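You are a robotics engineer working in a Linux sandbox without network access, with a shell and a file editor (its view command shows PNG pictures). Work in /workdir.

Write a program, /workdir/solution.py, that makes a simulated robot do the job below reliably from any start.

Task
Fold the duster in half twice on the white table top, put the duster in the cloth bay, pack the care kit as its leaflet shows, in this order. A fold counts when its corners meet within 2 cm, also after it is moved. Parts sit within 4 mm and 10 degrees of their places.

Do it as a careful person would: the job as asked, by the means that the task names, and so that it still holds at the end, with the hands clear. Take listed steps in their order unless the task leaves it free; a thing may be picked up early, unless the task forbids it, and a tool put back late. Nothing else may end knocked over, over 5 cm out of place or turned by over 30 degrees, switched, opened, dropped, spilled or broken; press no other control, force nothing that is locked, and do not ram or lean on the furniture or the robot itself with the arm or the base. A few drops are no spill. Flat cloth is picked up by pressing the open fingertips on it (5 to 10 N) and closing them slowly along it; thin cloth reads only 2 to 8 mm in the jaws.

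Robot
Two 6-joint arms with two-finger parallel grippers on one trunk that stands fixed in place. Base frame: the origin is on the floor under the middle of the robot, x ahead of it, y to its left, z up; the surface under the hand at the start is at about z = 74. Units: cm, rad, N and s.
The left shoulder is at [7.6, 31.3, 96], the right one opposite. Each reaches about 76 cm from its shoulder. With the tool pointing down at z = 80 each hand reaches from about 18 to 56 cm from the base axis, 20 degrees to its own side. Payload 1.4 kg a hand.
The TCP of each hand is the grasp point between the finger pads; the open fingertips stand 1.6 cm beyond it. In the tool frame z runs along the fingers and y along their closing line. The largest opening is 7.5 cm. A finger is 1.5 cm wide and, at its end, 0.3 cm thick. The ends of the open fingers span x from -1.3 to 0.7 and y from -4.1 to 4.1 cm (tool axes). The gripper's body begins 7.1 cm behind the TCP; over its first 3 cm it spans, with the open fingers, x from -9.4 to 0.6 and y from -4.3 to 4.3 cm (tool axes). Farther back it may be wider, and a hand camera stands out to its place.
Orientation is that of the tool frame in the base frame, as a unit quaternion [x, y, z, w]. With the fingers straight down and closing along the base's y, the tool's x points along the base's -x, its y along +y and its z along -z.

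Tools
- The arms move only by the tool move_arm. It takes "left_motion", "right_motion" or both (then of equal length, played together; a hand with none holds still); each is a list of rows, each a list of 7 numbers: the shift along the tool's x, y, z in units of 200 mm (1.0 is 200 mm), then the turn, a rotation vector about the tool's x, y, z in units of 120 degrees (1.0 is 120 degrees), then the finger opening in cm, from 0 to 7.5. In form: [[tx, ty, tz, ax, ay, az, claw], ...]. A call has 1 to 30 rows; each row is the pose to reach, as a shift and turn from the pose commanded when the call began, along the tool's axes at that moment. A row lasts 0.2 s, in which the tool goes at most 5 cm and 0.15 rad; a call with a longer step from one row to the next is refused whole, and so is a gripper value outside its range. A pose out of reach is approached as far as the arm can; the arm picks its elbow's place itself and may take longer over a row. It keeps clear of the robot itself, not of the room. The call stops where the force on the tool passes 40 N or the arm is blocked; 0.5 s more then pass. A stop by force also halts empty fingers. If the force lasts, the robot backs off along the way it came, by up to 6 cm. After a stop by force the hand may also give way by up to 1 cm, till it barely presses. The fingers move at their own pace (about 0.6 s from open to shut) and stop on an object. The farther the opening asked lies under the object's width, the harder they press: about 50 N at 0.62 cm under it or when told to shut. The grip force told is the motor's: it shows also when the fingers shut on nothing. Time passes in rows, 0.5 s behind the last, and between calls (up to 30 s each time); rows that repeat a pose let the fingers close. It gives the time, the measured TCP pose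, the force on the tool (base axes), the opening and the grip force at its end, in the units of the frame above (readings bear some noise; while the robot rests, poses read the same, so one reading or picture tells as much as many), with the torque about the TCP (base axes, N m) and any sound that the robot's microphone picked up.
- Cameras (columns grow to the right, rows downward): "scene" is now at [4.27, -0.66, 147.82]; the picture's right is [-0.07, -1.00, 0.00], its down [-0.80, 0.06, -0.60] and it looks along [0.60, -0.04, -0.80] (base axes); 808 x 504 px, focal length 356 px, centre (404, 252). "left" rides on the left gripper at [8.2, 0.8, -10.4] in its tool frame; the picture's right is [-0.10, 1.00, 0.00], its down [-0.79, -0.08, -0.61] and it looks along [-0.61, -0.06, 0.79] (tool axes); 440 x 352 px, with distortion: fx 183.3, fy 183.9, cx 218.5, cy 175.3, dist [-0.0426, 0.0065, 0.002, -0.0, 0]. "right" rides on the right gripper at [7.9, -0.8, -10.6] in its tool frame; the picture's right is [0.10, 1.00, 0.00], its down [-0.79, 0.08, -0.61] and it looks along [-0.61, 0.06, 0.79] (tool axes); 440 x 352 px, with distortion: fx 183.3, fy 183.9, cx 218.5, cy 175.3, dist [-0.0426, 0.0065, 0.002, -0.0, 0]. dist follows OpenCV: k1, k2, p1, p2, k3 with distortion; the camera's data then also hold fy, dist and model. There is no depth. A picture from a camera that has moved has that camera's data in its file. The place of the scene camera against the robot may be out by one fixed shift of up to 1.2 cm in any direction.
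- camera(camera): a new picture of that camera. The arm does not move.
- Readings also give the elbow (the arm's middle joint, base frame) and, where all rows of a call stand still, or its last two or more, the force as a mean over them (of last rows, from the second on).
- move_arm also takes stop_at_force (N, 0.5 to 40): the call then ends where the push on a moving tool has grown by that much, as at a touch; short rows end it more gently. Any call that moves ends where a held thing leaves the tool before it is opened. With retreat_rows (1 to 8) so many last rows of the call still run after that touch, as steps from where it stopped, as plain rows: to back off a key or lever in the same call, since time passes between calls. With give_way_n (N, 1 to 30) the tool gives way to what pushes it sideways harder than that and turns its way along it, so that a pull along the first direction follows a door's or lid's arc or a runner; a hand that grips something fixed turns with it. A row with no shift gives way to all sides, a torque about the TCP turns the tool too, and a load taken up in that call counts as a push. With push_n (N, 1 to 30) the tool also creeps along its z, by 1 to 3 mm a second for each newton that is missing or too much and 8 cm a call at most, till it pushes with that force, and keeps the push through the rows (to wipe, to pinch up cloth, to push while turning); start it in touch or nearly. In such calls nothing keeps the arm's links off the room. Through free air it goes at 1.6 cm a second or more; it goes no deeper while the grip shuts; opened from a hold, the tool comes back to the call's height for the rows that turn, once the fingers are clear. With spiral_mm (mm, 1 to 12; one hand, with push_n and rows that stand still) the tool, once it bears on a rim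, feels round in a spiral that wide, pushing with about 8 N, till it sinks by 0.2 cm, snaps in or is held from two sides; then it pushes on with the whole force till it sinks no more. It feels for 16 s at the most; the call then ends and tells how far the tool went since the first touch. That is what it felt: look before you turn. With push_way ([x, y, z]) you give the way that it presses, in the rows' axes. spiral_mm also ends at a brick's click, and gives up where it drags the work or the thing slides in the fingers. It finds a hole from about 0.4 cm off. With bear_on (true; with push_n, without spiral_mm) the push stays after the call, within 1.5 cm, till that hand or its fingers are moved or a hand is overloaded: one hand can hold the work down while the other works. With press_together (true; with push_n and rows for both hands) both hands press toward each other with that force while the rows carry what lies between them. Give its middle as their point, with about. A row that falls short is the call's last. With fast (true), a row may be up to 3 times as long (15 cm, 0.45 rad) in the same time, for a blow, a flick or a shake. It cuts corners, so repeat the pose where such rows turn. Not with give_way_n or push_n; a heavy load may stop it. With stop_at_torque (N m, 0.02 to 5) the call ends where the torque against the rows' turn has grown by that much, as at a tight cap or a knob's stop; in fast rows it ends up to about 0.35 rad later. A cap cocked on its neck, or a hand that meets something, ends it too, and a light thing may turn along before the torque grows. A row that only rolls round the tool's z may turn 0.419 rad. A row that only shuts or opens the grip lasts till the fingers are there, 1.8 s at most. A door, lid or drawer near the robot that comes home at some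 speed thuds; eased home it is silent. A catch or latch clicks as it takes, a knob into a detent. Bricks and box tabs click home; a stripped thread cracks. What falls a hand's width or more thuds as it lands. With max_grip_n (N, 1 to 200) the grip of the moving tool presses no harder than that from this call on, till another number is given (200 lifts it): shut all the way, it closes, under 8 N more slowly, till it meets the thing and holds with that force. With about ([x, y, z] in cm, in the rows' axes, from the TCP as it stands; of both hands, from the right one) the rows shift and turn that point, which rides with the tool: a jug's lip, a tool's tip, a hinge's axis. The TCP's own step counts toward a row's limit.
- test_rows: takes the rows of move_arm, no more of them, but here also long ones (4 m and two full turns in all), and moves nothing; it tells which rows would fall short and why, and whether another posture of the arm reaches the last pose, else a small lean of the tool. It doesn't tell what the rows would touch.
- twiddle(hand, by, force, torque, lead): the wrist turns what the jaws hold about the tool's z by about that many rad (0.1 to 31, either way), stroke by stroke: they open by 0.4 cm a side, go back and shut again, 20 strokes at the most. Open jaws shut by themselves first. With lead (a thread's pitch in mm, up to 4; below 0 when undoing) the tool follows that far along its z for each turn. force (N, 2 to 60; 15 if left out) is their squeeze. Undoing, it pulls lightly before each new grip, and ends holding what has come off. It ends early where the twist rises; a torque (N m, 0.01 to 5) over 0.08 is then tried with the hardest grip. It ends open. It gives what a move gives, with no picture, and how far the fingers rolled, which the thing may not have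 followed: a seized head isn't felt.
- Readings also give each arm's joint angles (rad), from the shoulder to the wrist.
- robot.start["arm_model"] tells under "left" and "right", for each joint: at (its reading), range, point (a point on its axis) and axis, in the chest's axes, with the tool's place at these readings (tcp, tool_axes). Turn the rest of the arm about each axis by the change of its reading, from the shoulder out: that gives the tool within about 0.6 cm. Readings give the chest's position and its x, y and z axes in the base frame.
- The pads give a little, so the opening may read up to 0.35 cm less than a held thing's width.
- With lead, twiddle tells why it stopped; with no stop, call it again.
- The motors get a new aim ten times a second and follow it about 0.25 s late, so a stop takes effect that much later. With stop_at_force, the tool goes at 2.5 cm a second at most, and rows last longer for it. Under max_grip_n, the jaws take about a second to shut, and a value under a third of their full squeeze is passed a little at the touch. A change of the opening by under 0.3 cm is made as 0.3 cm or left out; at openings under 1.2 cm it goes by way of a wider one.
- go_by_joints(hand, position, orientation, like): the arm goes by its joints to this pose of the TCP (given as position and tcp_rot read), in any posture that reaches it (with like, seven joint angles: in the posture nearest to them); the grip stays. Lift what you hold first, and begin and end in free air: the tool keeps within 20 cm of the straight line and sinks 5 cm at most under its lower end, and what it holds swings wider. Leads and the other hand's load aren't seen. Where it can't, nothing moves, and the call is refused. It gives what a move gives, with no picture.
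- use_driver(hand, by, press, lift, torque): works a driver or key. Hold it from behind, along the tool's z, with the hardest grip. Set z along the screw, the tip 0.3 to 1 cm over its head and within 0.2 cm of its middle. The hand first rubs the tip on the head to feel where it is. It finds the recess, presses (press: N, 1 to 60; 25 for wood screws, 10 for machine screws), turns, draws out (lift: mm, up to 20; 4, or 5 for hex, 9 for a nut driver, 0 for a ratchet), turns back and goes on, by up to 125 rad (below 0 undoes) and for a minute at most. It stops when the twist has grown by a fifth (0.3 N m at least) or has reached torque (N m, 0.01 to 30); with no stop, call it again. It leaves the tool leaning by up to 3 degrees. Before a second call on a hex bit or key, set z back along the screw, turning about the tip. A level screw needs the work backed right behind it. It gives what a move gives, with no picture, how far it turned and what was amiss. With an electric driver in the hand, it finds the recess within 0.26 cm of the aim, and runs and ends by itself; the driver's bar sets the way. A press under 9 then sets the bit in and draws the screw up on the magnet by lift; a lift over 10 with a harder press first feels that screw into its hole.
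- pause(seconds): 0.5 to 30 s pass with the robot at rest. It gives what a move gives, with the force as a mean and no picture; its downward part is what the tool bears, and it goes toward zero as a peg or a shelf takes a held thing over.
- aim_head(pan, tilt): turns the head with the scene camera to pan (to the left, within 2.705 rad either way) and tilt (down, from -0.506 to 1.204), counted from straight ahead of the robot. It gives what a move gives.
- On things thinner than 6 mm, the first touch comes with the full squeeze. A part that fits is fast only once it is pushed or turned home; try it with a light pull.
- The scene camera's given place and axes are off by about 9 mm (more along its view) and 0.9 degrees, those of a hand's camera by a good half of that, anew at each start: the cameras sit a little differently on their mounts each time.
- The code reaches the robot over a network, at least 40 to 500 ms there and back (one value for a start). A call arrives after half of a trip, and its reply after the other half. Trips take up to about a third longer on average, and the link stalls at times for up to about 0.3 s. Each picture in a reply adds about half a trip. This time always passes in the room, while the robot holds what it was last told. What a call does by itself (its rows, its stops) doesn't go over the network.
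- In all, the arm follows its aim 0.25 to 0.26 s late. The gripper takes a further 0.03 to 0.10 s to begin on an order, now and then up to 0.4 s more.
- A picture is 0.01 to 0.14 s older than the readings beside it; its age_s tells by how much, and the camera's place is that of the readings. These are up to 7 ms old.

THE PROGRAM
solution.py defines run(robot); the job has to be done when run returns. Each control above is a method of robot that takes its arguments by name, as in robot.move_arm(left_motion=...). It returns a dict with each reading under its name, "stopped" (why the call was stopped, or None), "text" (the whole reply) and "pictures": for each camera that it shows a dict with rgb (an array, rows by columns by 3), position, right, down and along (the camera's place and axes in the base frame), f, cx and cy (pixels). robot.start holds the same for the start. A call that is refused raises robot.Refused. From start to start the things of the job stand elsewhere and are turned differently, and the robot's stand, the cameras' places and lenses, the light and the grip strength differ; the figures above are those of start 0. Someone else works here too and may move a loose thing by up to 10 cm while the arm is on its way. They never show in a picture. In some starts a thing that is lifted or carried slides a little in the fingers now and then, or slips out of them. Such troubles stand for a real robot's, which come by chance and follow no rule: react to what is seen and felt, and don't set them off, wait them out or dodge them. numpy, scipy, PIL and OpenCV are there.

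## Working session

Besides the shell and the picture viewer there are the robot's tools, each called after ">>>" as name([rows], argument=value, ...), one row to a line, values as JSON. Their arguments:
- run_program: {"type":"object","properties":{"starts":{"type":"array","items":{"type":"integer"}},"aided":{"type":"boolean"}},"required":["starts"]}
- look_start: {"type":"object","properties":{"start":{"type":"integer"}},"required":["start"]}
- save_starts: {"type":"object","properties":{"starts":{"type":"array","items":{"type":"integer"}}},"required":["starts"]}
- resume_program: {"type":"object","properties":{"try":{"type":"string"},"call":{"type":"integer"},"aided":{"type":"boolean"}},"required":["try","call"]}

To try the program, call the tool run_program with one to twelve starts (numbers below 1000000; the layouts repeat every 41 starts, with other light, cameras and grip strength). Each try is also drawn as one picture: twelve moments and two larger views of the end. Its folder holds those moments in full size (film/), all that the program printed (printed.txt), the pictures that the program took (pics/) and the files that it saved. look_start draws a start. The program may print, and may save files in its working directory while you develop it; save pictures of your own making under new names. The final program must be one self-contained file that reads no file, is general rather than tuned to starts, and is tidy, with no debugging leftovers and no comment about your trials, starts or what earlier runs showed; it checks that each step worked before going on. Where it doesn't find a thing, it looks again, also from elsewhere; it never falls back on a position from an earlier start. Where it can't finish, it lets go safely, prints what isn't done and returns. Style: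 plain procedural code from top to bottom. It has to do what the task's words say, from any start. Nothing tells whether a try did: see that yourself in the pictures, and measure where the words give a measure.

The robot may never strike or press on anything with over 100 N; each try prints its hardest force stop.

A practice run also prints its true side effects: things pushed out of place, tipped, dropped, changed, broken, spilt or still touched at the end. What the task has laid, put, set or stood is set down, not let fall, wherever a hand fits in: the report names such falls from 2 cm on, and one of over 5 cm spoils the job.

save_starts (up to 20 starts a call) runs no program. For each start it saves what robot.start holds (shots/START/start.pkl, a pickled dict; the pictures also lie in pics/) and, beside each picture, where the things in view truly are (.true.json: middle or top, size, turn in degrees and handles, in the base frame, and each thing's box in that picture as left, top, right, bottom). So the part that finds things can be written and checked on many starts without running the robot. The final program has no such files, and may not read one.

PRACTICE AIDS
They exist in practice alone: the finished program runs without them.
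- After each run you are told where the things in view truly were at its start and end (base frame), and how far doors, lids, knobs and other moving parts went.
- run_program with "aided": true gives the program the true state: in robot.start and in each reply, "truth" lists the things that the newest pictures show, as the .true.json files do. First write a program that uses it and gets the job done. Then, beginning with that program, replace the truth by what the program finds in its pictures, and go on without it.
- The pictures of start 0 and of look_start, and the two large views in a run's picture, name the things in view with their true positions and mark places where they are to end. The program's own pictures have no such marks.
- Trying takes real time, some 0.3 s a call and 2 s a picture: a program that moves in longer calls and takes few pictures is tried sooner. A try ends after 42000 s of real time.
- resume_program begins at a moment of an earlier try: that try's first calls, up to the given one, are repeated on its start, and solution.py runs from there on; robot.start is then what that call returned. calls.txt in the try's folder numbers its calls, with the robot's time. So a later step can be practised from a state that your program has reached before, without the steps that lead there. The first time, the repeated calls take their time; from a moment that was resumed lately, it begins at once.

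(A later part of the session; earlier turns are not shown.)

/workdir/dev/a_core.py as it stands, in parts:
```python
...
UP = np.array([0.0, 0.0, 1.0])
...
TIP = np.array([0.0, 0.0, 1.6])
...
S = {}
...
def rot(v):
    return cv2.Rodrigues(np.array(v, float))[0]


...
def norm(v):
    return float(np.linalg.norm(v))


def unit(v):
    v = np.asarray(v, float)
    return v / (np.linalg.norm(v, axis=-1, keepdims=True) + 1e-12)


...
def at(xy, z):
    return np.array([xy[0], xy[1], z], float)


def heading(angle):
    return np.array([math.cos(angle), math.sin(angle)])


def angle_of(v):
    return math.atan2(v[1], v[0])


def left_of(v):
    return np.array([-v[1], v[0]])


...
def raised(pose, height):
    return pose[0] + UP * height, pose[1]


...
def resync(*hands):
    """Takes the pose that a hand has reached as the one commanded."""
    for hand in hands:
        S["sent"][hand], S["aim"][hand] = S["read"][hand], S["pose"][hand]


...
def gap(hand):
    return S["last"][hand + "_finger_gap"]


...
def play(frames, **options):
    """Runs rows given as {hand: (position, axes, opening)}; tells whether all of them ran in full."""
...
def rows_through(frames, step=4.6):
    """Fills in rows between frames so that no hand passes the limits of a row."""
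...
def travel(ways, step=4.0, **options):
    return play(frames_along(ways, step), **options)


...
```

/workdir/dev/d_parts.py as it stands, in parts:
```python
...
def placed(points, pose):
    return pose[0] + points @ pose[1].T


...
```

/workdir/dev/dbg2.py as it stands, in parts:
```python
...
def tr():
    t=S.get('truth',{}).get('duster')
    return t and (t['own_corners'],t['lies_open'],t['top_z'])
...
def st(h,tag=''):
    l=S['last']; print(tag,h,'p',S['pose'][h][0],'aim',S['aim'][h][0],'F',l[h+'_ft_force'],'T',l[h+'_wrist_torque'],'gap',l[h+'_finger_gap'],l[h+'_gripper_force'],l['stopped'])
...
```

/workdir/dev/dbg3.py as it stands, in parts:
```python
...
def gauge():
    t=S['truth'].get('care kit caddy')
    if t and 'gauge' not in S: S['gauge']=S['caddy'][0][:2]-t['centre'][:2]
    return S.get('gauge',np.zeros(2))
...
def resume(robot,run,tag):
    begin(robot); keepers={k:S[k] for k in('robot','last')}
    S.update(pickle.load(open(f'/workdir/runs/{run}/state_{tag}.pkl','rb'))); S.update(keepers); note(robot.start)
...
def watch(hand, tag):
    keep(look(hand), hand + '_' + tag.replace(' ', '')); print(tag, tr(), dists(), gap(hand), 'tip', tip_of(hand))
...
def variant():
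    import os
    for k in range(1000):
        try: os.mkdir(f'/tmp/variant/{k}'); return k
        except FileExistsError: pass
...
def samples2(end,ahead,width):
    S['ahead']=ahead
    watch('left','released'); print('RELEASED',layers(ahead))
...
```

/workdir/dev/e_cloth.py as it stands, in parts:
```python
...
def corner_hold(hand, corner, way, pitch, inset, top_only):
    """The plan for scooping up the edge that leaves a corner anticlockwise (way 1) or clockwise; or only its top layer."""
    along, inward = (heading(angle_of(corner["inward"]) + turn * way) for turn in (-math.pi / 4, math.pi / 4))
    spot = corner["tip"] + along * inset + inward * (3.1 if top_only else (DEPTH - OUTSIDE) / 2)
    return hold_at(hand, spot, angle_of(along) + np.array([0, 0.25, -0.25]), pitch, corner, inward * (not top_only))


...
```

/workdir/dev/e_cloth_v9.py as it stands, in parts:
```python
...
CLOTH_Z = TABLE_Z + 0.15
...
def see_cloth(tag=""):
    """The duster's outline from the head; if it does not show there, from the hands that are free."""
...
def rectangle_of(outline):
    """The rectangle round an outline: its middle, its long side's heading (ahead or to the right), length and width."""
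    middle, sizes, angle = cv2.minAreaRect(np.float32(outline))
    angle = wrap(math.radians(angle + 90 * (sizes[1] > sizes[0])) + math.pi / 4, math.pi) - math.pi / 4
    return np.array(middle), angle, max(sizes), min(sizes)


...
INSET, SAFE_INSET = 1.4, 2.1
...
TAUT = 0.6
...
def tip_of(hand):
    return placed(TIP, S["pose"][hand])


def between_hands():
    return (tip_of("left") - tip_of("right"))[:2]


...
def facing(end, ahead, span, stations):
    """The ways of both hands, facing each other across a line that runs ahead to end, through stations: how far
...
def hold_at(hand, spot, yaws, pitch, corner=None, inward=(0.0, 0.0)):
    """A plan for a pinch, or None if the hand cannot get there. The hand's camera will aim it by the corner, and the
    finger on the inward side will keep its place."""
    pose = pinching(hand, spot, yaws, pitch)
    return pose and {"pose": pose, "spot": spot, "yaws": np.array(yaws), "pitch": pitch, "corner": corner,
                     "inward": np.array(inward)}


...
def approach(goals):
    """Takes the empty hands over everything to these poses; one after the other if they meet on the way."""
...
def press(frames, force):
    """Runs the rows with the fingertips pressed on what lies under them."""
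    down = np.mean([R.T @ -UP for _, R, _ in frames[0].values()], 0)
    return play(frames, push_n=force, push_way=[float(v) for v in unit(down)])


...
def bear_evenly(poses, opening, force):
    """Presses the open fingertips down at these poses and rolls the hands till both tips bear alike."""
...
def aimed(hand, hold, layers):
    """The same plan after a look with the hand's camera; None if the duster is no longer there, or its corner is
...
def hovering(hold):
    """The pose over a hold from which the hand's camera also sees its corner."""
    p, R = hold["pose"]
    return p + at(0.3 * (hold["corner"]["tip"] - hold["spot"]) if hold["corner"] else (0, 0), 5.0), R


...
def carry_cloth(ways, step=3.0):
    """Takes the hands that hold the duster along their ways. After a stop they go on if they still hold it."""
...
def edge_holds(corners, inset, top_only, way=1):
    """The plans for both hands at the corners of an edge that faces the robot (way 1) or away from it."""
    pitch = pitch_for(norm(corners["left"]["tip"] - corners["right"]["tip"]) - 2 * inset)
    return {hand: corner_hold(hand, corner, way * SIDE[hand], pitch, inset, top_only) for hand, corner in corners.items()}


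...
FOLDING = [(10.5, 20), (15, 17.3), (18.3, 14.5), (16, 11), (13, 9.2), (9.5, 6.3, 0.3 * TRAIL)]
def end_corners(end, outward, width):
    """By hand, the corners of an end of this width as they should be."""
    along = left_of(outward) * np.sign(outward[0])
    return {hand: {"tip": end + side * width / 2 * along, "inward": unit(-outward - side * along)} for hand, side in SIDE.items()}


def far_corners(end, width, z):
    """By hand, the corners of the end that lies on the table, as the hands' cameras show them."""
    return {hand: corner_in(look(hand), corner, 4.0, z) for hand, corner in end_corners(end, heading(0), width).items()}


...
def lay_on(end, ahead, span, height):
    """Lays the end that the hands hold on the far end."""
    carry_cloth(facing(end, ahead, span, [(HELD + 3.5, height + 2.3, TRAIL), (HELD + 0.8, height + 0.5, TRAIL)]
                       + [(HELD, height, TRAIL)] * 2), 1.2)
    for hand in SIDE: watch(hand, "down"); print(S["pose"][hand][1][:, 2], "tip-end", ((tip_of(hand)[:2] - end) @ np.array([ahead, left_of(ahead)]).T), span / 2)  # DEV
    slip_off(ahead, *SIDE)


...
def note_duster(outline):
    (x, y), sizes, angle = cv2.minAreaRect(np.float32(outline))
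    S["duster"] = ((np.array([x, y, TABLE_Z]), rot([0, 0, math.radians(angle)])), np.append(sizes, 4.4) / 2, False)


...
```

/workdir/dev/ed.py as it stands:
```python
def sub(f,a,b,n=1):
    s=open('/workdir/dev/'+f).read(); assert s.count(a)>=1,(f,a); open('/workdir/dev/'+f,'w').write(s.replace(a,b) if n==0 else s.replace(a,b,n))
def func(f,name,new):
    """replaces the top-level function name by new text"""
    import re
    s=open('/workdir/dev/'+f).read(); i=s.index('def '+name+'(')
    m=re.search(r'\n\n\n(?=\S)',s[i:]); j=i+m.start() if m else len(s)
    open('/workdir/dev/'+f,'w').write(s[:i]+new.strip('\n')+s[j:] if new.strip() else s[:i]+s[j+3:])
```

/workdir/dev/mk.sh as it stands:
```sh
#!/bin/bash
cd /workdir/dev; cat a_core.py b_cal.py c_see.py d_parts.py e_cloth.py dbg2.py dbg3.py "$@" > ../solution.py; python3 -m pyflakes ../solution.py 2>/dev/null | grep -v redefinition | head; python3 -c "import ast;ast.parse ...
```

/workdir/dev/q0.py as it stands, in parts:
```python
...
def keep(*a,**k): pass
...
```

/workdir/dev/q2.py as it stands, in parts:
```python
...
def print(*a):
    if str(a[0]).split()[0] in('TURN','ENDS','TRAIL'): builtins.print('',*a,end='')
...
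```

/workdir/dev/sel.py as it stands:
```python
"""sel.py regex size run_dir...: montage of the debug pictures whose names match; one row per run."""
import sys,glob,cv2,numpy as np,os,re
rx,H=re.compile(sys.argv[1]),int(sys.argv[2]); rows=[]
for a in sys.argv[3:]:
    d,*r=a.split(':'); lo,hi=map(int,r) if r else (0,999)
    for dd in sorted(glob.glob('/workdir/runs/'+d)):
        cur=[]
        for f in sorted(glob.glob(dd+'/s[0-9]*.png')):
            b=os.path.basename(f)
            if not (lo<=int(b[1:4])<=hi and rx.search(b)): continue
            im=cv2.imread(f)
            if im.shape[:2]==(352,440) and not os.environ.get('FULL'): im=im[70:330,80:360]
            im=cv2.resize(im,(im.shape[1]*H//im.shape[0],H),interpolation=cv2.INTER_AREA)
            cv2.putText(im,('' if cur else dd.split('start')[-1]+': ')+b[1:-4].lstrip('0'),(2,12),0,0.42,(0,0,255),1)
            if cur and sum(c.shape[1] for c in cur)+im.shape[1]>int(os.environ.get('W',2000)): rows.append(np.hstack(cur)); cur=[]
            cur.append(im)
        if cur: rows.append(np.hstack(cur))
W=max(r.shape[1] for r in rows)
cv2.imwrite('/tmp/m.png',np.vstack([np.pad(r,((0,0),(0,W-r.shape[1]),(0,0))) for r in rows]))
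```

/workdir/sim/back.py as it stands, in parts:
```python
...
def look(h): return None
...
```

```bash
cd /workdir/dev; FULL=1 W=1800 python3 sel.py 'left_down|left_released|packet' 240 082_start1 082_start7 082_start4 082_start12
```

```text
(no output)
```

View /tmp/m.png

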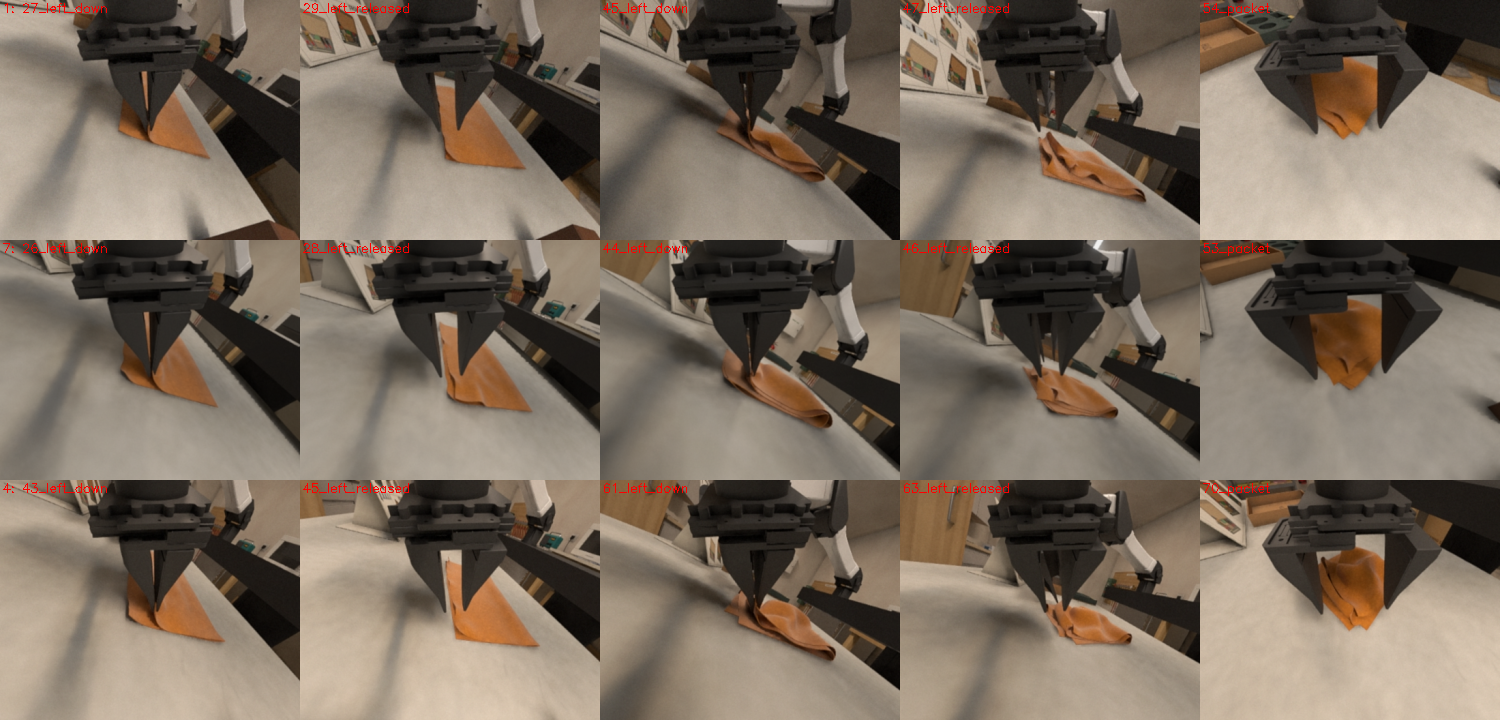

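```bash
cd /workdir; ls sim; sed -n 1,80p sim/cl.py
```

```text
MUJOCO_LOG.TXT
back.py
cl.py
f2s.py
heaps.pkl
pol.py
pol2.py
speed.py
x1.py
x2.py
x3.py
x4.py
"""Own small cloth model (pinned vertices instead of fingers), cm outside."""
import mujoco, numpy as np, cv2, math, time
from scipy.spatial.transform import Rotation as Ro
mujoco.set_mju_user_warning(lambda s: None)
N=17; L=28.5; H=L/(N-1)
IJ=np.array([(i,j) for i in range(N) for j in range(N)]); MAT=IJ*H-L/2
def tris(i0=0,i1=N-1,j0=0,j1=N-1):
    T=[]
    for i in range(i0,i1):
        for j in range(j0,j1):
            a,b,c,e=i*N+j,(i+1)*N+j,(i+1)*N+j+1,i*N+j+1
            T+=[(a,b,c),(a,c,e)] if not ALT or (i+j)%2==0 else [(a,b,e),(b,c,e)]
    return np.array(T)
ALT=False
CORN=[0,(N-1)*N,N*N-1,N-1]
def build(young=3e4,dt=0.004,mu=0.6,mut=0.4,damp=1.5,imp=0.95,r=0.001):
    m0=0.02/N/N
    bodies=''.join(f'<body name="v{k}" pos="{x/100} {y/100} 0"><joint type="slide" axis="1 0 0"/><joint type="slide" axis="0 1 0"/><joint type="slide" axis="0 0 1"/><inertial pos="0 0 0" mass="{m0}" diaginertia="1e-9 1e-9 1e-9"/></body>' for k,(x,y) in enumerate(MAT))
    def flex(name,T,inner):
        ids,loc=np.unique(T,return_inverse=True)
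        return f'<flex name="{name}" dim="2" radius="{r}" body="{" ".join("v%d"%i for i in ids)}" vertex="{"0 0 0 "*len(ids)}" element="{" ".join(map(str,loc.ravel()))}">{inner}</flex>'
    fl=flex('c',tris(),f'<contact contype="0" conaffinity="0" selfcollide="none" internal="false"/><elasticity young="{young}" poisson="0" thickness="0.001" elastic2d="bend"/>')
    for k,(a,b) in enumerate([(0,0),(0,8),(8,0),(8,8)]):
        fl+=flex(f'p{k}',tris(a,a+8,b,b+8),f'<contact selfcollide="auto" internal="false" condim="3" friction="{mu}" solref="0.01 1" solimp="0.9 0.95 0.001"/>')
    eq=''.join(f'<connect body1="v{k}" anchor="0 0 0" active="false" solref="0.008 1" solimp="0.99 0.99 0.001"/>' for k in range(N*N))
    x=f'''<mujoco><option timestep="{dt}" integrator="Euler" solver="CG" iterations="30" tolerance="1e-7" jacobian="sparse"/><size memory="300M"/>
<worldbody><geom type="plane" size="2 2 .1" friction="{mut}" priority="1" solref="0.01 1"/>{bodies}</worldbody><deformable>{fl}</deformable>
<equality>{eq}<flex flex="c" solref="{2*dt} 1" solimp="{imp} {imp} 0.001"/></equality></mujoco>'''
    m=mujoco.MjModel.from_xml_string(x); m.dof_damping[:]=damp*m0
    return m
def tool(yaw=0,pitch=0,roll=0): return Ro.from_euler('ZYX',[yaw,-pitch,roll]).as_matrix()   # x heading, y closing, z up
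class Sim:
    def __init__(s,**kw): s.m=build(**kw); s.d=mujoco.MjData(s.m); s.h={}; s.set(np.c_[MAT,np.full(N*N,.1)])
    def set(s,X):
        mujoco.mj_resetData(s.m,s.d); s.d.qpos[:]=((X-np.c_[MAT,np.zeros(N*N)])/100).ravel(); s.h={}
    @property
    def X(s): return s.d.qpos.reshape(-1,3)*100+np.c_[MAT,np.zeros(N*N)]
    def apply(s):
        s.d.eq_active[:N*N]=0
        for g in s.h.values():
            s.d.eq_active[g['ids']]=1; s.m.eq_data[g['ids'],3:6]=(g['p']+g['loc']@tool(*g['a']).T)/100
    def wait(s,t):
        s.apply(); mujoco.mj_step(s.m,s.d,max(1,int(round(t/s.m.opt.timestep))))
        if not np.abs(s.d.qvel).max()<30: raise RuntimeError('blown')
    def grip(s,hand,spot,yaw,w=5.4,all_layers=False):
        X=s.X; p=np.array([*spot,0.]); Q=(X-p)@tool(yaw)
        near=(np.abs(Q[:,0])<1.05)&(np.abs(Q[:,1])<w/2+.5)
        if not near.any(): return False
        if not all_layers:
            k=np.nonzero(near)[0]; seed=k[np.argmax(Q[k,2]-0.25*np.abs(Q[k,1]))]
            near&=np.linalg.norm(MAT-MAT[seed],axis=1)<w/2+1.6
        ids=np.nonzero(near)[0]; q=Q[ids]; mid=(q[:,1].max()+q[:,1].min())/2; mid=q[np.argmin(np.abs(q[:,1]-mid)),1]
        u=q[:,1]-mid; half=np.abs(u).max()
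        g=s.h[hand]=dict(ids=ids,p=p,a=np.array([yaw,0.,0.]),loc=q)
        for th in np.linspace(0,1.45,40):
            f=th/1.45; g['loc']=np.c_[q[:,0],mid*(1-f)+u*np.cos(th),q[:,2]*(1-f)+.15*f+(half-np.abs(u))*np.sin(th)]; s.wait(.016)
        return True
    def move(s,ways,v=15.,hook=None):
        """ways: hand -> list of (x,y,z,yaw[,pitch[,roll]])"""
        for goals in zip(*ways.values()):
            G={h:np.r_[g,np.zeros(6-len(g))] for h,g in zip(ways,goals)}; A={h:np.r_[s.h[h]['p'],s.h[h]['a']] for h in ways}
            T=max(max(np.linalg.norm((G[h]-A[h])[:3])/v,np.abs(G[h]-A[h])[3:].max()/(v/12)) for h in ways); n=max(1,int(T/.008))
            for k in range(1,n+1):
                for h in ways: c=A[h]+(G[h]-A[h])*k/n; s.h[h]['p'],s.h[h]['a']=c[:3],c[3:]
                s.wait(.008)
            if hook: hook()
    def drop(s,*hands):
        for h in hands or list(s.h): s.h.pop(h)
        s.wait(.6)
T=tris()
def mask(X,k=4):
    lo=X[:,:2].min(0)-2; P=((X[:,:2]-lo)*k*16).astype(np.int32); im=np.zeros((int(np.ptp(X[:,1])*k)+4*k,int(np.ptp(X[:,0])*k)+4*k),np.uint8)
    for t in P[T]: cv2.fillConvexPoly(im,t,1,8,4)
    return im,lo
def opened(X): return mask(X)[0].sum()/16/(L+.25)**2
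def draw(X,view='top',k=3.5,size=170,tag='',marks=()):
    A={'top':[[0,-1,0],[-1,0,0],[0,0,1]],'front':[[0,-1,0],[0,0,-1],[-1,0,0]],'side':[[1,0,0],[0,0,-1],[0,-1,0]]}[view]
    Q=X@np.array(A,float).T; c=(Q.max(0)+Q.min(0))/2; Q=Q-c; im=np.full((size,size,3),225,np.uint8); P=Q[:,:2]*k+size/2
    n=np.cross(Q[T[:,1]]-Q[T[:,0]],Q[T[:,2]]-Q[T[:,0]]); n/=np.linalg.norm(n,axis=1,keepdims=True)
    for t in np.argsort(Q[T][:,:,2].mean(1)):
```

```bash
cd /workdir/dev; sed -n '/^def iron/,/^def first_fold/p' e_cloth_v9.py; sed -n '/^def second_fold/,/^# ----/p' e_cloth_v9.py | tail -12
cat > n1.py <<'EOF'

def in_jaw(hand):
    look('left')
    C = np.array(tr()[0]); C[:, :2] += gauge(); p, R = S['pose'][hand]
    out = R[:, 1] * np.sign(R[0, 1])
    A = np.array([out, R[:, 0], -R[:, 2]])
    return [((C[i] - tip_of(hand)) @ A.T).round(1).tolist() for i in S['layers'][2:]]

def scoop2(holds, opening, force, share=0.0, bias=0.0, lift=4.0):
    poses = {hand: hold["pose"] for hand, hold in holds.items()}
    play(rows_through([{hand: (*raised(pose, up), opening) for hand, pose in poses.items()} for up in (3.0, 1.2, 0.8)], 3.0))
    behind = {hand: np.clip(S["aim"][hand][0] - S["pose"][hand][0], -0.8, 0.8) for hand in poses}
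    play([{hand: (p + behind[hand] * [1, 1, 0.5] + UP * 0.5, R, opening) for hand, (p, R) in poses.items()}] * 2)
    bear_evenly(poses, opening, force)
    openings = [opening] * 2 + list(np.arange(opening - 0.4, 0.5, -0.4)) + [0, 0]
    frames = [{} for _ in openings]
    for hand in poses:
        p, R = S['aim'][hand]; inward = holds[hand]['inward']
        inner = R[:, 1] * np.sign(R[:2, 1] @ inward) / 2 * share
        R2 = rot(at(-left_of(inward) * bias, 0)) @ R
        for k, now in enumerate(openings):
            frames[k][hand] = (p + R @ TIP - R2 @ TIP + inner * (opening - now) - UP * 0.04 * (k + 1), R2, float(now))
    half = len(frames) // 2
    press(frames, force)
    for hand in poses: st(hand, 'shut'); print('   got', tip_of(hand) - placed(TIP, poses[hand]))
    play(rows_through([{hand: (*raised(S["aim"][hand], lift), 0) for hand in poses}] * 2, 2.0))
    resync(*poses)

VARIANTS = [dict(seq=1, W=7.0, out=0.7, share=0, bias=0.085), dict(seq=0, W=5.2, out=1.2, share=1, bias=0.06),
            dict(seq=1, W=5.2, out=1.2, share=0, bias=0.0)]
def run(robot):
    t = round(robot.start['time'], 1)
    run_, tag = {509.3: ('082_start7', 'strip35'), 510.5: ('082_start1', 'strip36'), 750.0: ('082_start4', 'strip52')}[t]
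    resume(robot, run_, tag)
    V = VARIANTS[variant() % len(VARIANTS)]; print('VARIANT', V); S['share'] = 0
    outline = see_cloth('loop'); note_duster(outline)
    middle, angle, length, width = rectangle_of(outline)
    holds = edge_holds(end_corners(middle - heading(angle) * length / 2, -heading(angle), width), SAFE_INSET, False)
    S['grip'].update(left=V['W'], right=5.2)
    approach({hand: hovering(hold) for hand, hold in holds.items()})
    holds = {hand: aimed(hand, holds[hand], 2) for hand in holds}
    if V['seq']:
        scoop2({'right': holds['right']}, 5.2, 6, lift=2.5)
        watch('left', 'ridge')
        holds['left'] = aimed('left', holds['left'], 2) or holds['left']
    h = holds['left']
    holds['left'] = hold_at('left', h['spot'] + h['inward'] * (V['W'] / 2 - V['out'] - 1.4), h['yaws'], h['pitch'], h['corner'], h['inward'])
    scoop2({'left': holds['left']} if V['seq'] else holds, V['W'], 6, V['share'], V['bias'], lift=2.5)
    print('JAW', in_jaw('left'), gap('left'), gap('right')); watch('left', 'got')
    span, here = norm(between_hands()) + TAUT / 2, (tip_of("left") + tip_of("right"))[:2] / 2
    carry_cloth(facing(here, heading(angle), span, [(-3.5, 6)]), 2.0)
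    print('JAW', in_jaw('left')); watch('left', 'lifted')
    end = np.array([max(43.0, S["table"][0] - 18), S["zone"][1]])
    carry_cloth(facing(here, heading(angle), span, [(-4, 13)]), 2.0)
    carry_cloth(facing(end, heading(0), span, [(7, 21)] + FOLDING), 1.5)
    far = far_corners(end, width, CLOTH_Z + 0.2)
    print('JAW', in_jaw('left'), 'span', span)
    ahead = -left_of(unit(far["left"]["tip"] - far["right"]["tip"]))
    end = far["left"]["tip"] - left_of(ahead) * (span / 2 + SAFE_INSET) + 0.4 * ahead
    lay_on(end, ahead, span, 1.3)
    S["folds"], S["open corner"] = 2, angle_of(ahead) + math.pi / 4
    samples2(end, ahead, width)
EOF
rm -rf /tmp/variant; mkdir -p /tmp/variant; ./mk.sh n1.py
```

```text
def iron(strokes):
    """Strokes the top layer flat. Each hand goes out over a corner, given as its tip, the way out, and where along
    that way the stroke begins and ends; a hand that stays pins the duster down."""
    def touching(hand, tip, outward, first, last, share):
        spot = tip + outward * (first + share * (last - first))
        yaw = bearing(hand, tip) + np.clip(wrap(angle_of(-outward) - bearing(hand, tip)), -1.7, 1.7)
        return (*holding(hand, spot, 0.6, tool(yaw, 0.62)), 1.2)

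    rub([{hand: touching(hand, *stroke, share) for hand, stroke in strokes.items()} for share in np.linspace(0, 1, 20)], 3)
    for hand, (tip, outward, first, last) in strokes.items(): last > 0 and ironed(hand, tip, outward)  # DEV


def first_fold(span):
    if not all(far.values()):
        raise LostHold
    ahead = -left_of(unit(far["left"]["tip"] - far["right"]["tip"]))
    end = far["left"]["tip"] - left_of(ahead) * (width / 2 + 0.4)
    lay_on(end, ahead, span, 1.3)
    S["folds"], S["open corner"] = 2, angle_of(ahead) + math.pi / 4
    samples2(end, ahead, width)  # DEV
    tip, outward = far["left"]["tip"], heading(S["open corner"])
    iron({"left": (tip, outward, -6, 4.5), "right": (tip, -outward, 17, 17)})


# ---------------------------------------------------------------- putting the duster in the bay
```

>>> resume_program(try="082_start7", call=430, aided=true)

```text
start 7: the program crashed; ended at 556 s after 33 calls; force stops 0; side effects: ck cloth is still touched; picture: runs/086_start7/film.png
truly, at the start (base frame, cm): duster middle [38.2, -7.2, 76.0], its own corners [[35.4, -12.6, 74.1], [43.7, -16.1, 74.1], [33.9, -11.5, 77.5], [33.6, 4.1, 74.1]], 21% lying open; white table top top [46.0, -7.0, 74.0], turned -90.0 degrees; cloth bay top [39.5, -39.5, 74.4], turned -90.0 degrees; worktop oil bottle middle [22.2, 23.3, 79.6], turned 63.0 degrees; green beeswax tin middle [23.9, 35.4, 76.3], turned 66.0 degrees; touch up pot middle [40.4, 30.3, 76.9], turned -177.0 degrees; cork block middle [49.1, 24.3, 77.7], turned 154.0 degrees; brown filler stick middle [41.5, 24.4, 77.0], turned 149.0 degrees; white filler stick middle [53.2, 8.3, 77.0], turned -5.0 degrees; black filler stick middle [36.1, 15.5, 77.0], turned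 90.0 degrees; yellow filler stick middle [22.9, 12.4, 77.0], turned -117.0 degrees; care kit caddy middle [33.1, -39.5, 75.7], turned -90.0 degrees; care kit leaflet middle [66.0, -35.8, 87.3], turned -98.0 degrees
truly, at the end (base frame, cm): duster middle [39.8, -6.4, 75.0], its own corners [[25.4, -0.9, 74.9], [54.0, -1.2, 74.8], [53.5, -1.1, 74.7], [26.1, -1.1, 77.2]], 43% lying open; white table top top [46.0, -7.0, 74.0], turned -90.0 degrees; worktop oil bottle middle [35.8, 39.2, 79.6], turned 126.0 degrees; green beeswax tin middle [23.9, 35.4, 76.3], turned 66.0 degrees; touch up pot middle [40.4, 30.3, 76.9], turned -177.0 degrees; cork block middle [51.1, 28.6, 75.3], turned 156.0 degrees; brown filler stick middle [41.5, 24.4, 77.0], turned 149.0 degrees; white filler stick middle [45.7, 37.2, 77.0], turned -79.0 degrees; black filler stick middle [27.8, 45.4, 77.0], turned 126.0 degrees; yellow filler stick middle [31.9, 27.1, 77.0], turned -95.0 degrees; care kit caddy middle [36.4, -47.1, 75.7], turned -93.0 degrees; care kit leaflet middle [66.0, -35.8, 87.3], turned -98.0 degrees
Traceback (most recent call last):
  File "solution.py", line 2547, in run
    carry_cloth(facing(here, heading(angle), span, [(-3.5, 6)]), 2.0)
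    ~~~~~~~~~~~^^^^^^^^^^^^^^^^^^^^^^^^^^^^^^^^^^^^^^^^^^^^^^^^^^^^^^
  File "solution.py", line 1900, in carry_cloth
    raise LostHold
<run_path>.LostHold
```

```bash
cd /workdir/runs; grep -E "VARIANT|JAW|RELEASED|shut|got |bear|PLAY" 086*/log.txt | cut -c1-220
```

```text
 509.3 VARIANT {'seq': 1, 'W': 7.0, 'out': 0.7, 'share': 0, 'bias': 0.085}
 526.6    bear right -0.82 6.4 [0.3 0.4]
 527.8    bear right -0.72 9.0 [0.32 0.45]
 529.0    bear right 0.89 9.2 [0.27 0.4 ]
 530.2    bear right 0.39 3.3 [0.3  0.35]
 531.4    bear right 0.56 11.5 [0.26 0.35]
 532.6    bear right 0.30 9.6 [0.24 0.38]
 536.4 shut right p [28.22 -5.78 75.75] aim [28.22 -5.78 75.75] F [-0.8, -2.4, 11.4] T [-0.01, -0.03, -0.01] gap 0.26 45.9 None
 536.4    got [0.95 0.3  0.16]
 542.4    bear left 0.75 6.4 [-0.59  0.56]
 543.6    bear left 0.83 8.5 [-0.6   0.51]
 544.8    bear left 0.78 8.8 [-0.64  0.44]
 546.0    bear left 0.87 9.7 [-0.61  0.44]
 547.2    bear left 0.85 9.2 [-0.63  0.39]
 548.4    bear left 0.68 8.9 [-0.63  0.39]
 553.2 shut left p [32.62  5.17 75.63] aim [32.62  5.17 75.63] F [-4.2, 4.1, 7.7] T [0.0, 0.07, -0.04] gap 0.0 45.3 None
 553.2    got [-1.22  0.73 -0.06]
 554.4 JAW [[-8.0, -1.7, -2.4], [-7.8, -2.2, -2.8]] 0.0 0.23
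 554.4 got ([[25.6, 3.8, 74.5], [54.2, -1.8, 74.9], [53.9, -1.7, 74.8], [25.6, 3.2, 74.5]], 0.48, 76.2) [29.1, 0.3, 28.7, 0.6, 28.8, 29.0] 0.0 tip [33.88  3.64 76.15]
```

```bash
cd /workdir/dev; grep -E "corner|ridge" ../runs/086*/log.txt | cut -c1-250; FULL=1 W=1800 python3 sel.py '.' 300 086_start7
```

```text
 521.8 corner left 0.73 [30.56  7.01] [ 1.1 -0.5] -0.06 (0, array([-0.4,  0.3])) 
 521.8 corner right 0.81 [25.94 -7.23] [-0.3  0.7] -0.06 (3, array([ 5.4, 13. ])) 
 537.6 ridge ([[25.6, 3.8, 74.5], [54.3, -1.8, 74.9], [53.9, -1.7, 74.8], [25.6, 3.2, 74.5]], 0.48, 76.2) [29.2, 0.4, 28.7, 0.6, 28.8, 29.1] 7.0 tip [30.46  5.62 78.39]
 537.6 corner left 0.55 [31.66  6.51] [0. 0.] 0.00 (0, array([-6.2, -2.6])) 
```

View /tmp/m.png

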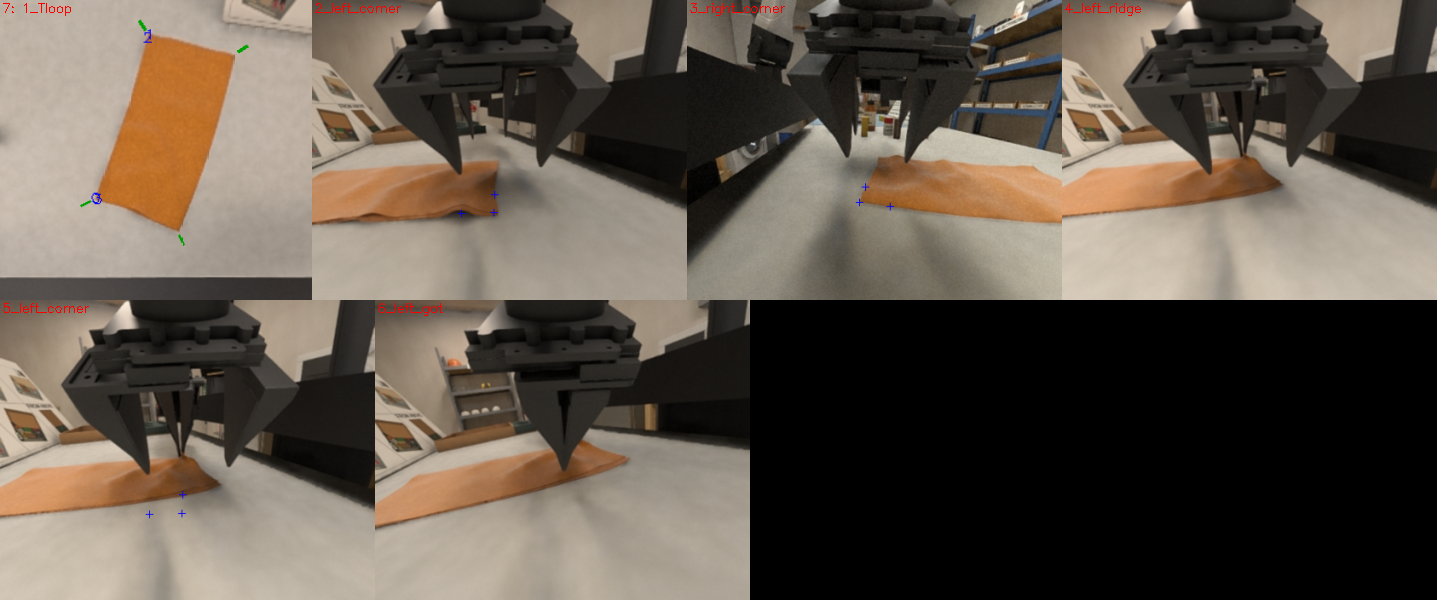

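```bash
cd /workdir/dev; python3 - <<'EOF'
from ed import *
sub('n1.py', """        holds['left'] = aimed('left', holds['left'], 2) or holds['left']
""", """        h = holds['left']; C = np.array(tr()[0])[S['layers']][:, :2] + gauge()
        a = angle_of(C[0] - C[3]); corner = {'tip': C[3], 'inward': heading(a - math.pi / 4)}
        holds['left'] = corner_hold('left', corner, 1, h['pitch'], SAFE_INSET, False)
        travel({'left': [hovering(holds['left'])]}); watch('left', 'ridge2')
""")
sub('n1.py', """VARIANTS = [dict(seq=1, W=7.0, out=0.7, share=0, bias=0.085), dict(seq=0, W=5.2, out=1.2, share=1, bias=0.06),
            dict(seq=1, W=5.2, out=1.2, share=0, bias=0.0)]""",
"""VARIANTS = [dict(seq=0, W=5.2, out=1.2, share=0, bias=0.0), dict(seq=0, W=5.2, out=1.2, share=1, bias=0.06),
            dict(seq=1, W=7.0, out=0.7, share=0, bias=0.085)]""")
sub('n1.py', "    press(frames, force)\n", """    for part in (frames[:7], frames[7:10], frames[10:13], frames[13:]):
        p0 = {hand: S['aim'][hand][0].copy() for hand in poses}
        if part: press(part, force)
        if 'left' in poses and part:
            keep(look('left'), 'closing'); print('CLOSING', gap('left'), in_jaw('left'), S['last']['left_ft_force'], S['last']['left_wrist_torque'])
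""")
sub('n1.py', "    look('left')\n    C", "    C")
sub('n1.py', "    print('JAW', in_jaw('left'), gap('left'), gap('right')); watch('left', 'got')", "    watch('left', 'got'); print('JAW', in_jaw('left'), gap('left'), gap('right'))")
sub('n1.py', "    print('JAW', in_jaw('left')); watch('left', 'lifted')", "    watch('left', 'lifted'); print('JAW', in_jaw('left'))")
EOF
rm -rf /tmp/variant; mkdir -p /tmp/variant; ./mk.sh n1.py
```

```text
(no output)
```

>>> resume_program(try="082_start7", call=430, aided=true)

```text
start 7: the program ran to its end; ended at 559 s after 37 calls; force stops 0; side effects: none; picture: runs/087_start7/film.png
truly, at the start (base frame, cm): duster middle [38.2, -7.2, 76.0], its own corners [[35.4, -12.6, 74.1], [43.7, -16.1, 74.1], [33.9, -11.5, 77.5], [33.6, 4.1, 74.1]], 21% lying open; white table top top [46.0, -7.0, 74.0], turned -90.0 degrees; cloth bay top [39.5, -39.5, 74.4], turned -90.0 degrees; worktop oil bottle middle [22.2, 23.3, 79.6], turned 63.0 degrees; green beeswax tin middle [23.9, 35.4, 76.3], turned 66.0 degrees; touch up pot middle [40.4, 30.3, 76.9], turned -177.0 degrees; cork block middle [49.1, 24.3, 77.7], turned 154.0 degrees; brown filler stick middle [41.5, 24.4, 77.0], turned 149.0 degrees; white filler stick middle [53.2, 8.3, 77.0], turned -5.0 degrees; black filler stick middle [36.1, 15.5, 77.0], turned 90.0 degrees; yellow filler stick middle [22.9, 12.4, 77.0], turned -117.0 degrees; care kit caddy middle [33.1, -39.5, 75.7], turned -90.0 degrees; care kit leaflet middle [66.0, -35.8, 87.3], turned -98.0 degrees
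truly, at the end (base frame, cm): duster middle [39.4, -6.6, 74.6], its own corners [[42.8, -0.9, 75.3], [43.8, 2.4, 74.8], [43.4, 2.4, 74.8], [42.5, -0.8, 76.8]], 26% lying open; white table top top [46.0, -7.0, 74.0], turned -90.0 degrees; cloth bay top [42.8, -47.4, 74.4], turned -93.0 degrees; worktop oil bottle middle [35.8, 39.2, 79.6], turned 126.0 degrees; green beeswax tin middle [23.9, 35.4, 76.3], turned 66.0 degrees; touch up pot middle [40.4, 30.3, 76.9], turned -177.0 degrees; cork block middle [51.1, 28.6, 75.3], turned 156.0 degrees; brown filler stick middle [41.5, 24.4, 77.0], turned 149.0 degrees; white filler stick middle [45.7, 37.2, 77.0], turned -79.0 degrees; black filler stick middle [27.8, 45.4, 77.0], turned 126.0 degrees; yellow filler stick middle [31.9, 27.1, 77.0], turned -95.0 degrees; care kit leaflet middle [66.0, -35.8, 87.3], turned -98.0 degrees; care kit caddy middle [36.4, -47.1, 75.7], turned -93.0 degrees
```

>>> resume_program(try="082_start7", call=430, aided=true)

```text
start 7: the program ran to its end; ended at 557 s after 37 calls; force stops 0; side effects: ck cloth is still touched; picture: runs/088_start7/film.png
truly, at the start (base frame, cm): duster middle [38.2, -7.2, 76.0], its own corners [[35.4, -12.6, 74.1], [43.7, -16.1, 74.1], [33.9, -11.5, 77.5], [33.6, 4.1, 74.1]], 21% lying open; white table top top [46.0, -7.0, 74.0], turned -90.0 degrees; cloth bay top [39.5, -39.5, 74.4], turned -90.0 degrees; worktop oil bottle middle [22.2, 23.3, 79.6], turned 63.0 degrees; green beeswax tin middle [23.9, 35.4, 76.3], turned 66.0 degrees; touch up pot middle [40.4, 30.3, 76.9], turned -177.0 degrees; cork block middle [49.1, 24.3, 77.7], turned 154.0 degrees; brown filler stick middle [41.5, 24.4, 77.0],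 turned 149.0 degrees; white filler stick middle [53.2, 8.3, 77.0], turned -5.0 degrees; black filler stick middle [36.1, 15.5, 77.0], turned 90.0 degrees; yellow filler stick middle [22.9, 12.4, 77.0], turned -117.0 degrees; care kit caddy middle [33.1, -39.5, 75.7], turned -90.0 degrees; care kit leaflet middle [66.0, -35.8, 87.3], turned -98.0 degrees
truly, at the end (base frame, cm): duster middle [40.3, -5.9, 74.7], its own corners [[36.7, -3.2, 74.8], [44.5, 3.9, 74.6], [45.1, 3.6, 74.5], [45.9, 1.1, 74.2]], 27% lying open; white table top top [46.0, -7.0, 74.0], turned -90.0 degrees; cloth bay top [42.8, -47.4, 74.4], turned -93.0 degrees; worktop oil bottle middle [35.8, 39.2, 79.6], turned 126.0 degrees; green beeswax tin middle [23.9, 35.4, 76.3], turned 66.0 degrees; touch up pot middle [40.4, 30.3, 76.9], turned -177.0 degrees; cork block middle [51.1, 28.6, 75.3], turned 156.0 degrees; brown filler stick middle [41.5, 24.4, 77.0], turned 149.0 degrees; black filler stick middle [27.8, 45.4, 77.0], turned 126.0 degrees; yellow filler stick middle [31.9, 27.1, 77.0], turned -95.0 degrees; care kit leaflet middle [66.0, -35.8, 87.3], turned -98.0 degrees; care kit caddy middle [36.4, -47.1, 75.7], turned -93.0 degrees
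```

>>> resume_program(try="082_start7", call=430, aided=true)

```text
start 7: the program ran to its end; ended at 569 s after 48 calls; force stops 0; side effects: none; picture: runs/089_start7/film.png
truly, at the start (base frame, cm): duster middle [38.2, -7.2, 76.0], its own corners [[35.4, -12.6, 74.1], [43.7, -16.1, 74.1], [33.9, -11.5, 77.5], [33.6, 4.1, 74.1]], 21% lying open; white table top top [46.0, -7.0, 74.0], turned -90.0 degrees; cloth bay top [39.5, -39.5, 74.4], turned -90.0 degrees; worktop oil bottle middle [22.2, 23.3, 79.6], turned 63.0 degrees; green beeswax tin middle [23.9, 35.4, 76.3], turned 66.0 degrees; touch up pot middle [40.4, 30.3, 76.9], turned -177.0 degrees; cork block middle [49.1, 24.3, 77.7], turned 154.0 degrees; brown filler stick middle [41.5, 24.4, 77.0], turned 149.0 degrees; white filler stick middle [53.2, 8.3, 77.0], turned -5.0 degrees; black filler stick middle [36.1, 15.5, 77.0], turned 90.0 degrees; yellow filler stick middle [22.9, 12.4, 77.0], turned -117.0 degrees; care kit caddy middle [33.1, -39.5, 75.7], turned -90.0 degrees; care kit leaflet middle [66.0, -35.8, 87.3], turned -98.0 degrees
truly, at the end (base frame, cm): duster middle [37.6, -3.9, 74.9], its own corners [[35.9, 1.2, 74.4], [42.7, 3.2, 74.1], [41.7, 3.7, 74.1], [44.2, 2.3, 75.5]], 24% lying open; white table top top [46.0, -7.0, 74.0], turned -90.0 degrees; cloth bay top [42.8, -47.4, 74.4], turned -93.0 degrees; worktop oil bottle middle [35.8, 39.2, 79.6], turned 126.0 degrees; green beeswax tin middle [23.9, 35.4, 76.3], turned 66.0 degrees; cork block middle [51.1, 28.6, 75.3], turned 156.0 degrees; brown filler stick middle [41.5, 24.4, 77.0], turned 149.0 degrees; white filler stick middle [45.7, 37.2, 77.0], turned -79.0 degrees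; black filler stick middle [27.8, 45.4, 77.0], turned 126.0 degrees; yellow filler stick middle [31.9, 27.1, 77.0], turned -95.0 degrees; care kit leaflet middle [66.0, -35.8, 87.3], turned -98.0 degrees; care kit caddy middle [36.4, -47.1, 75.7], turned -93.0 degrees
```

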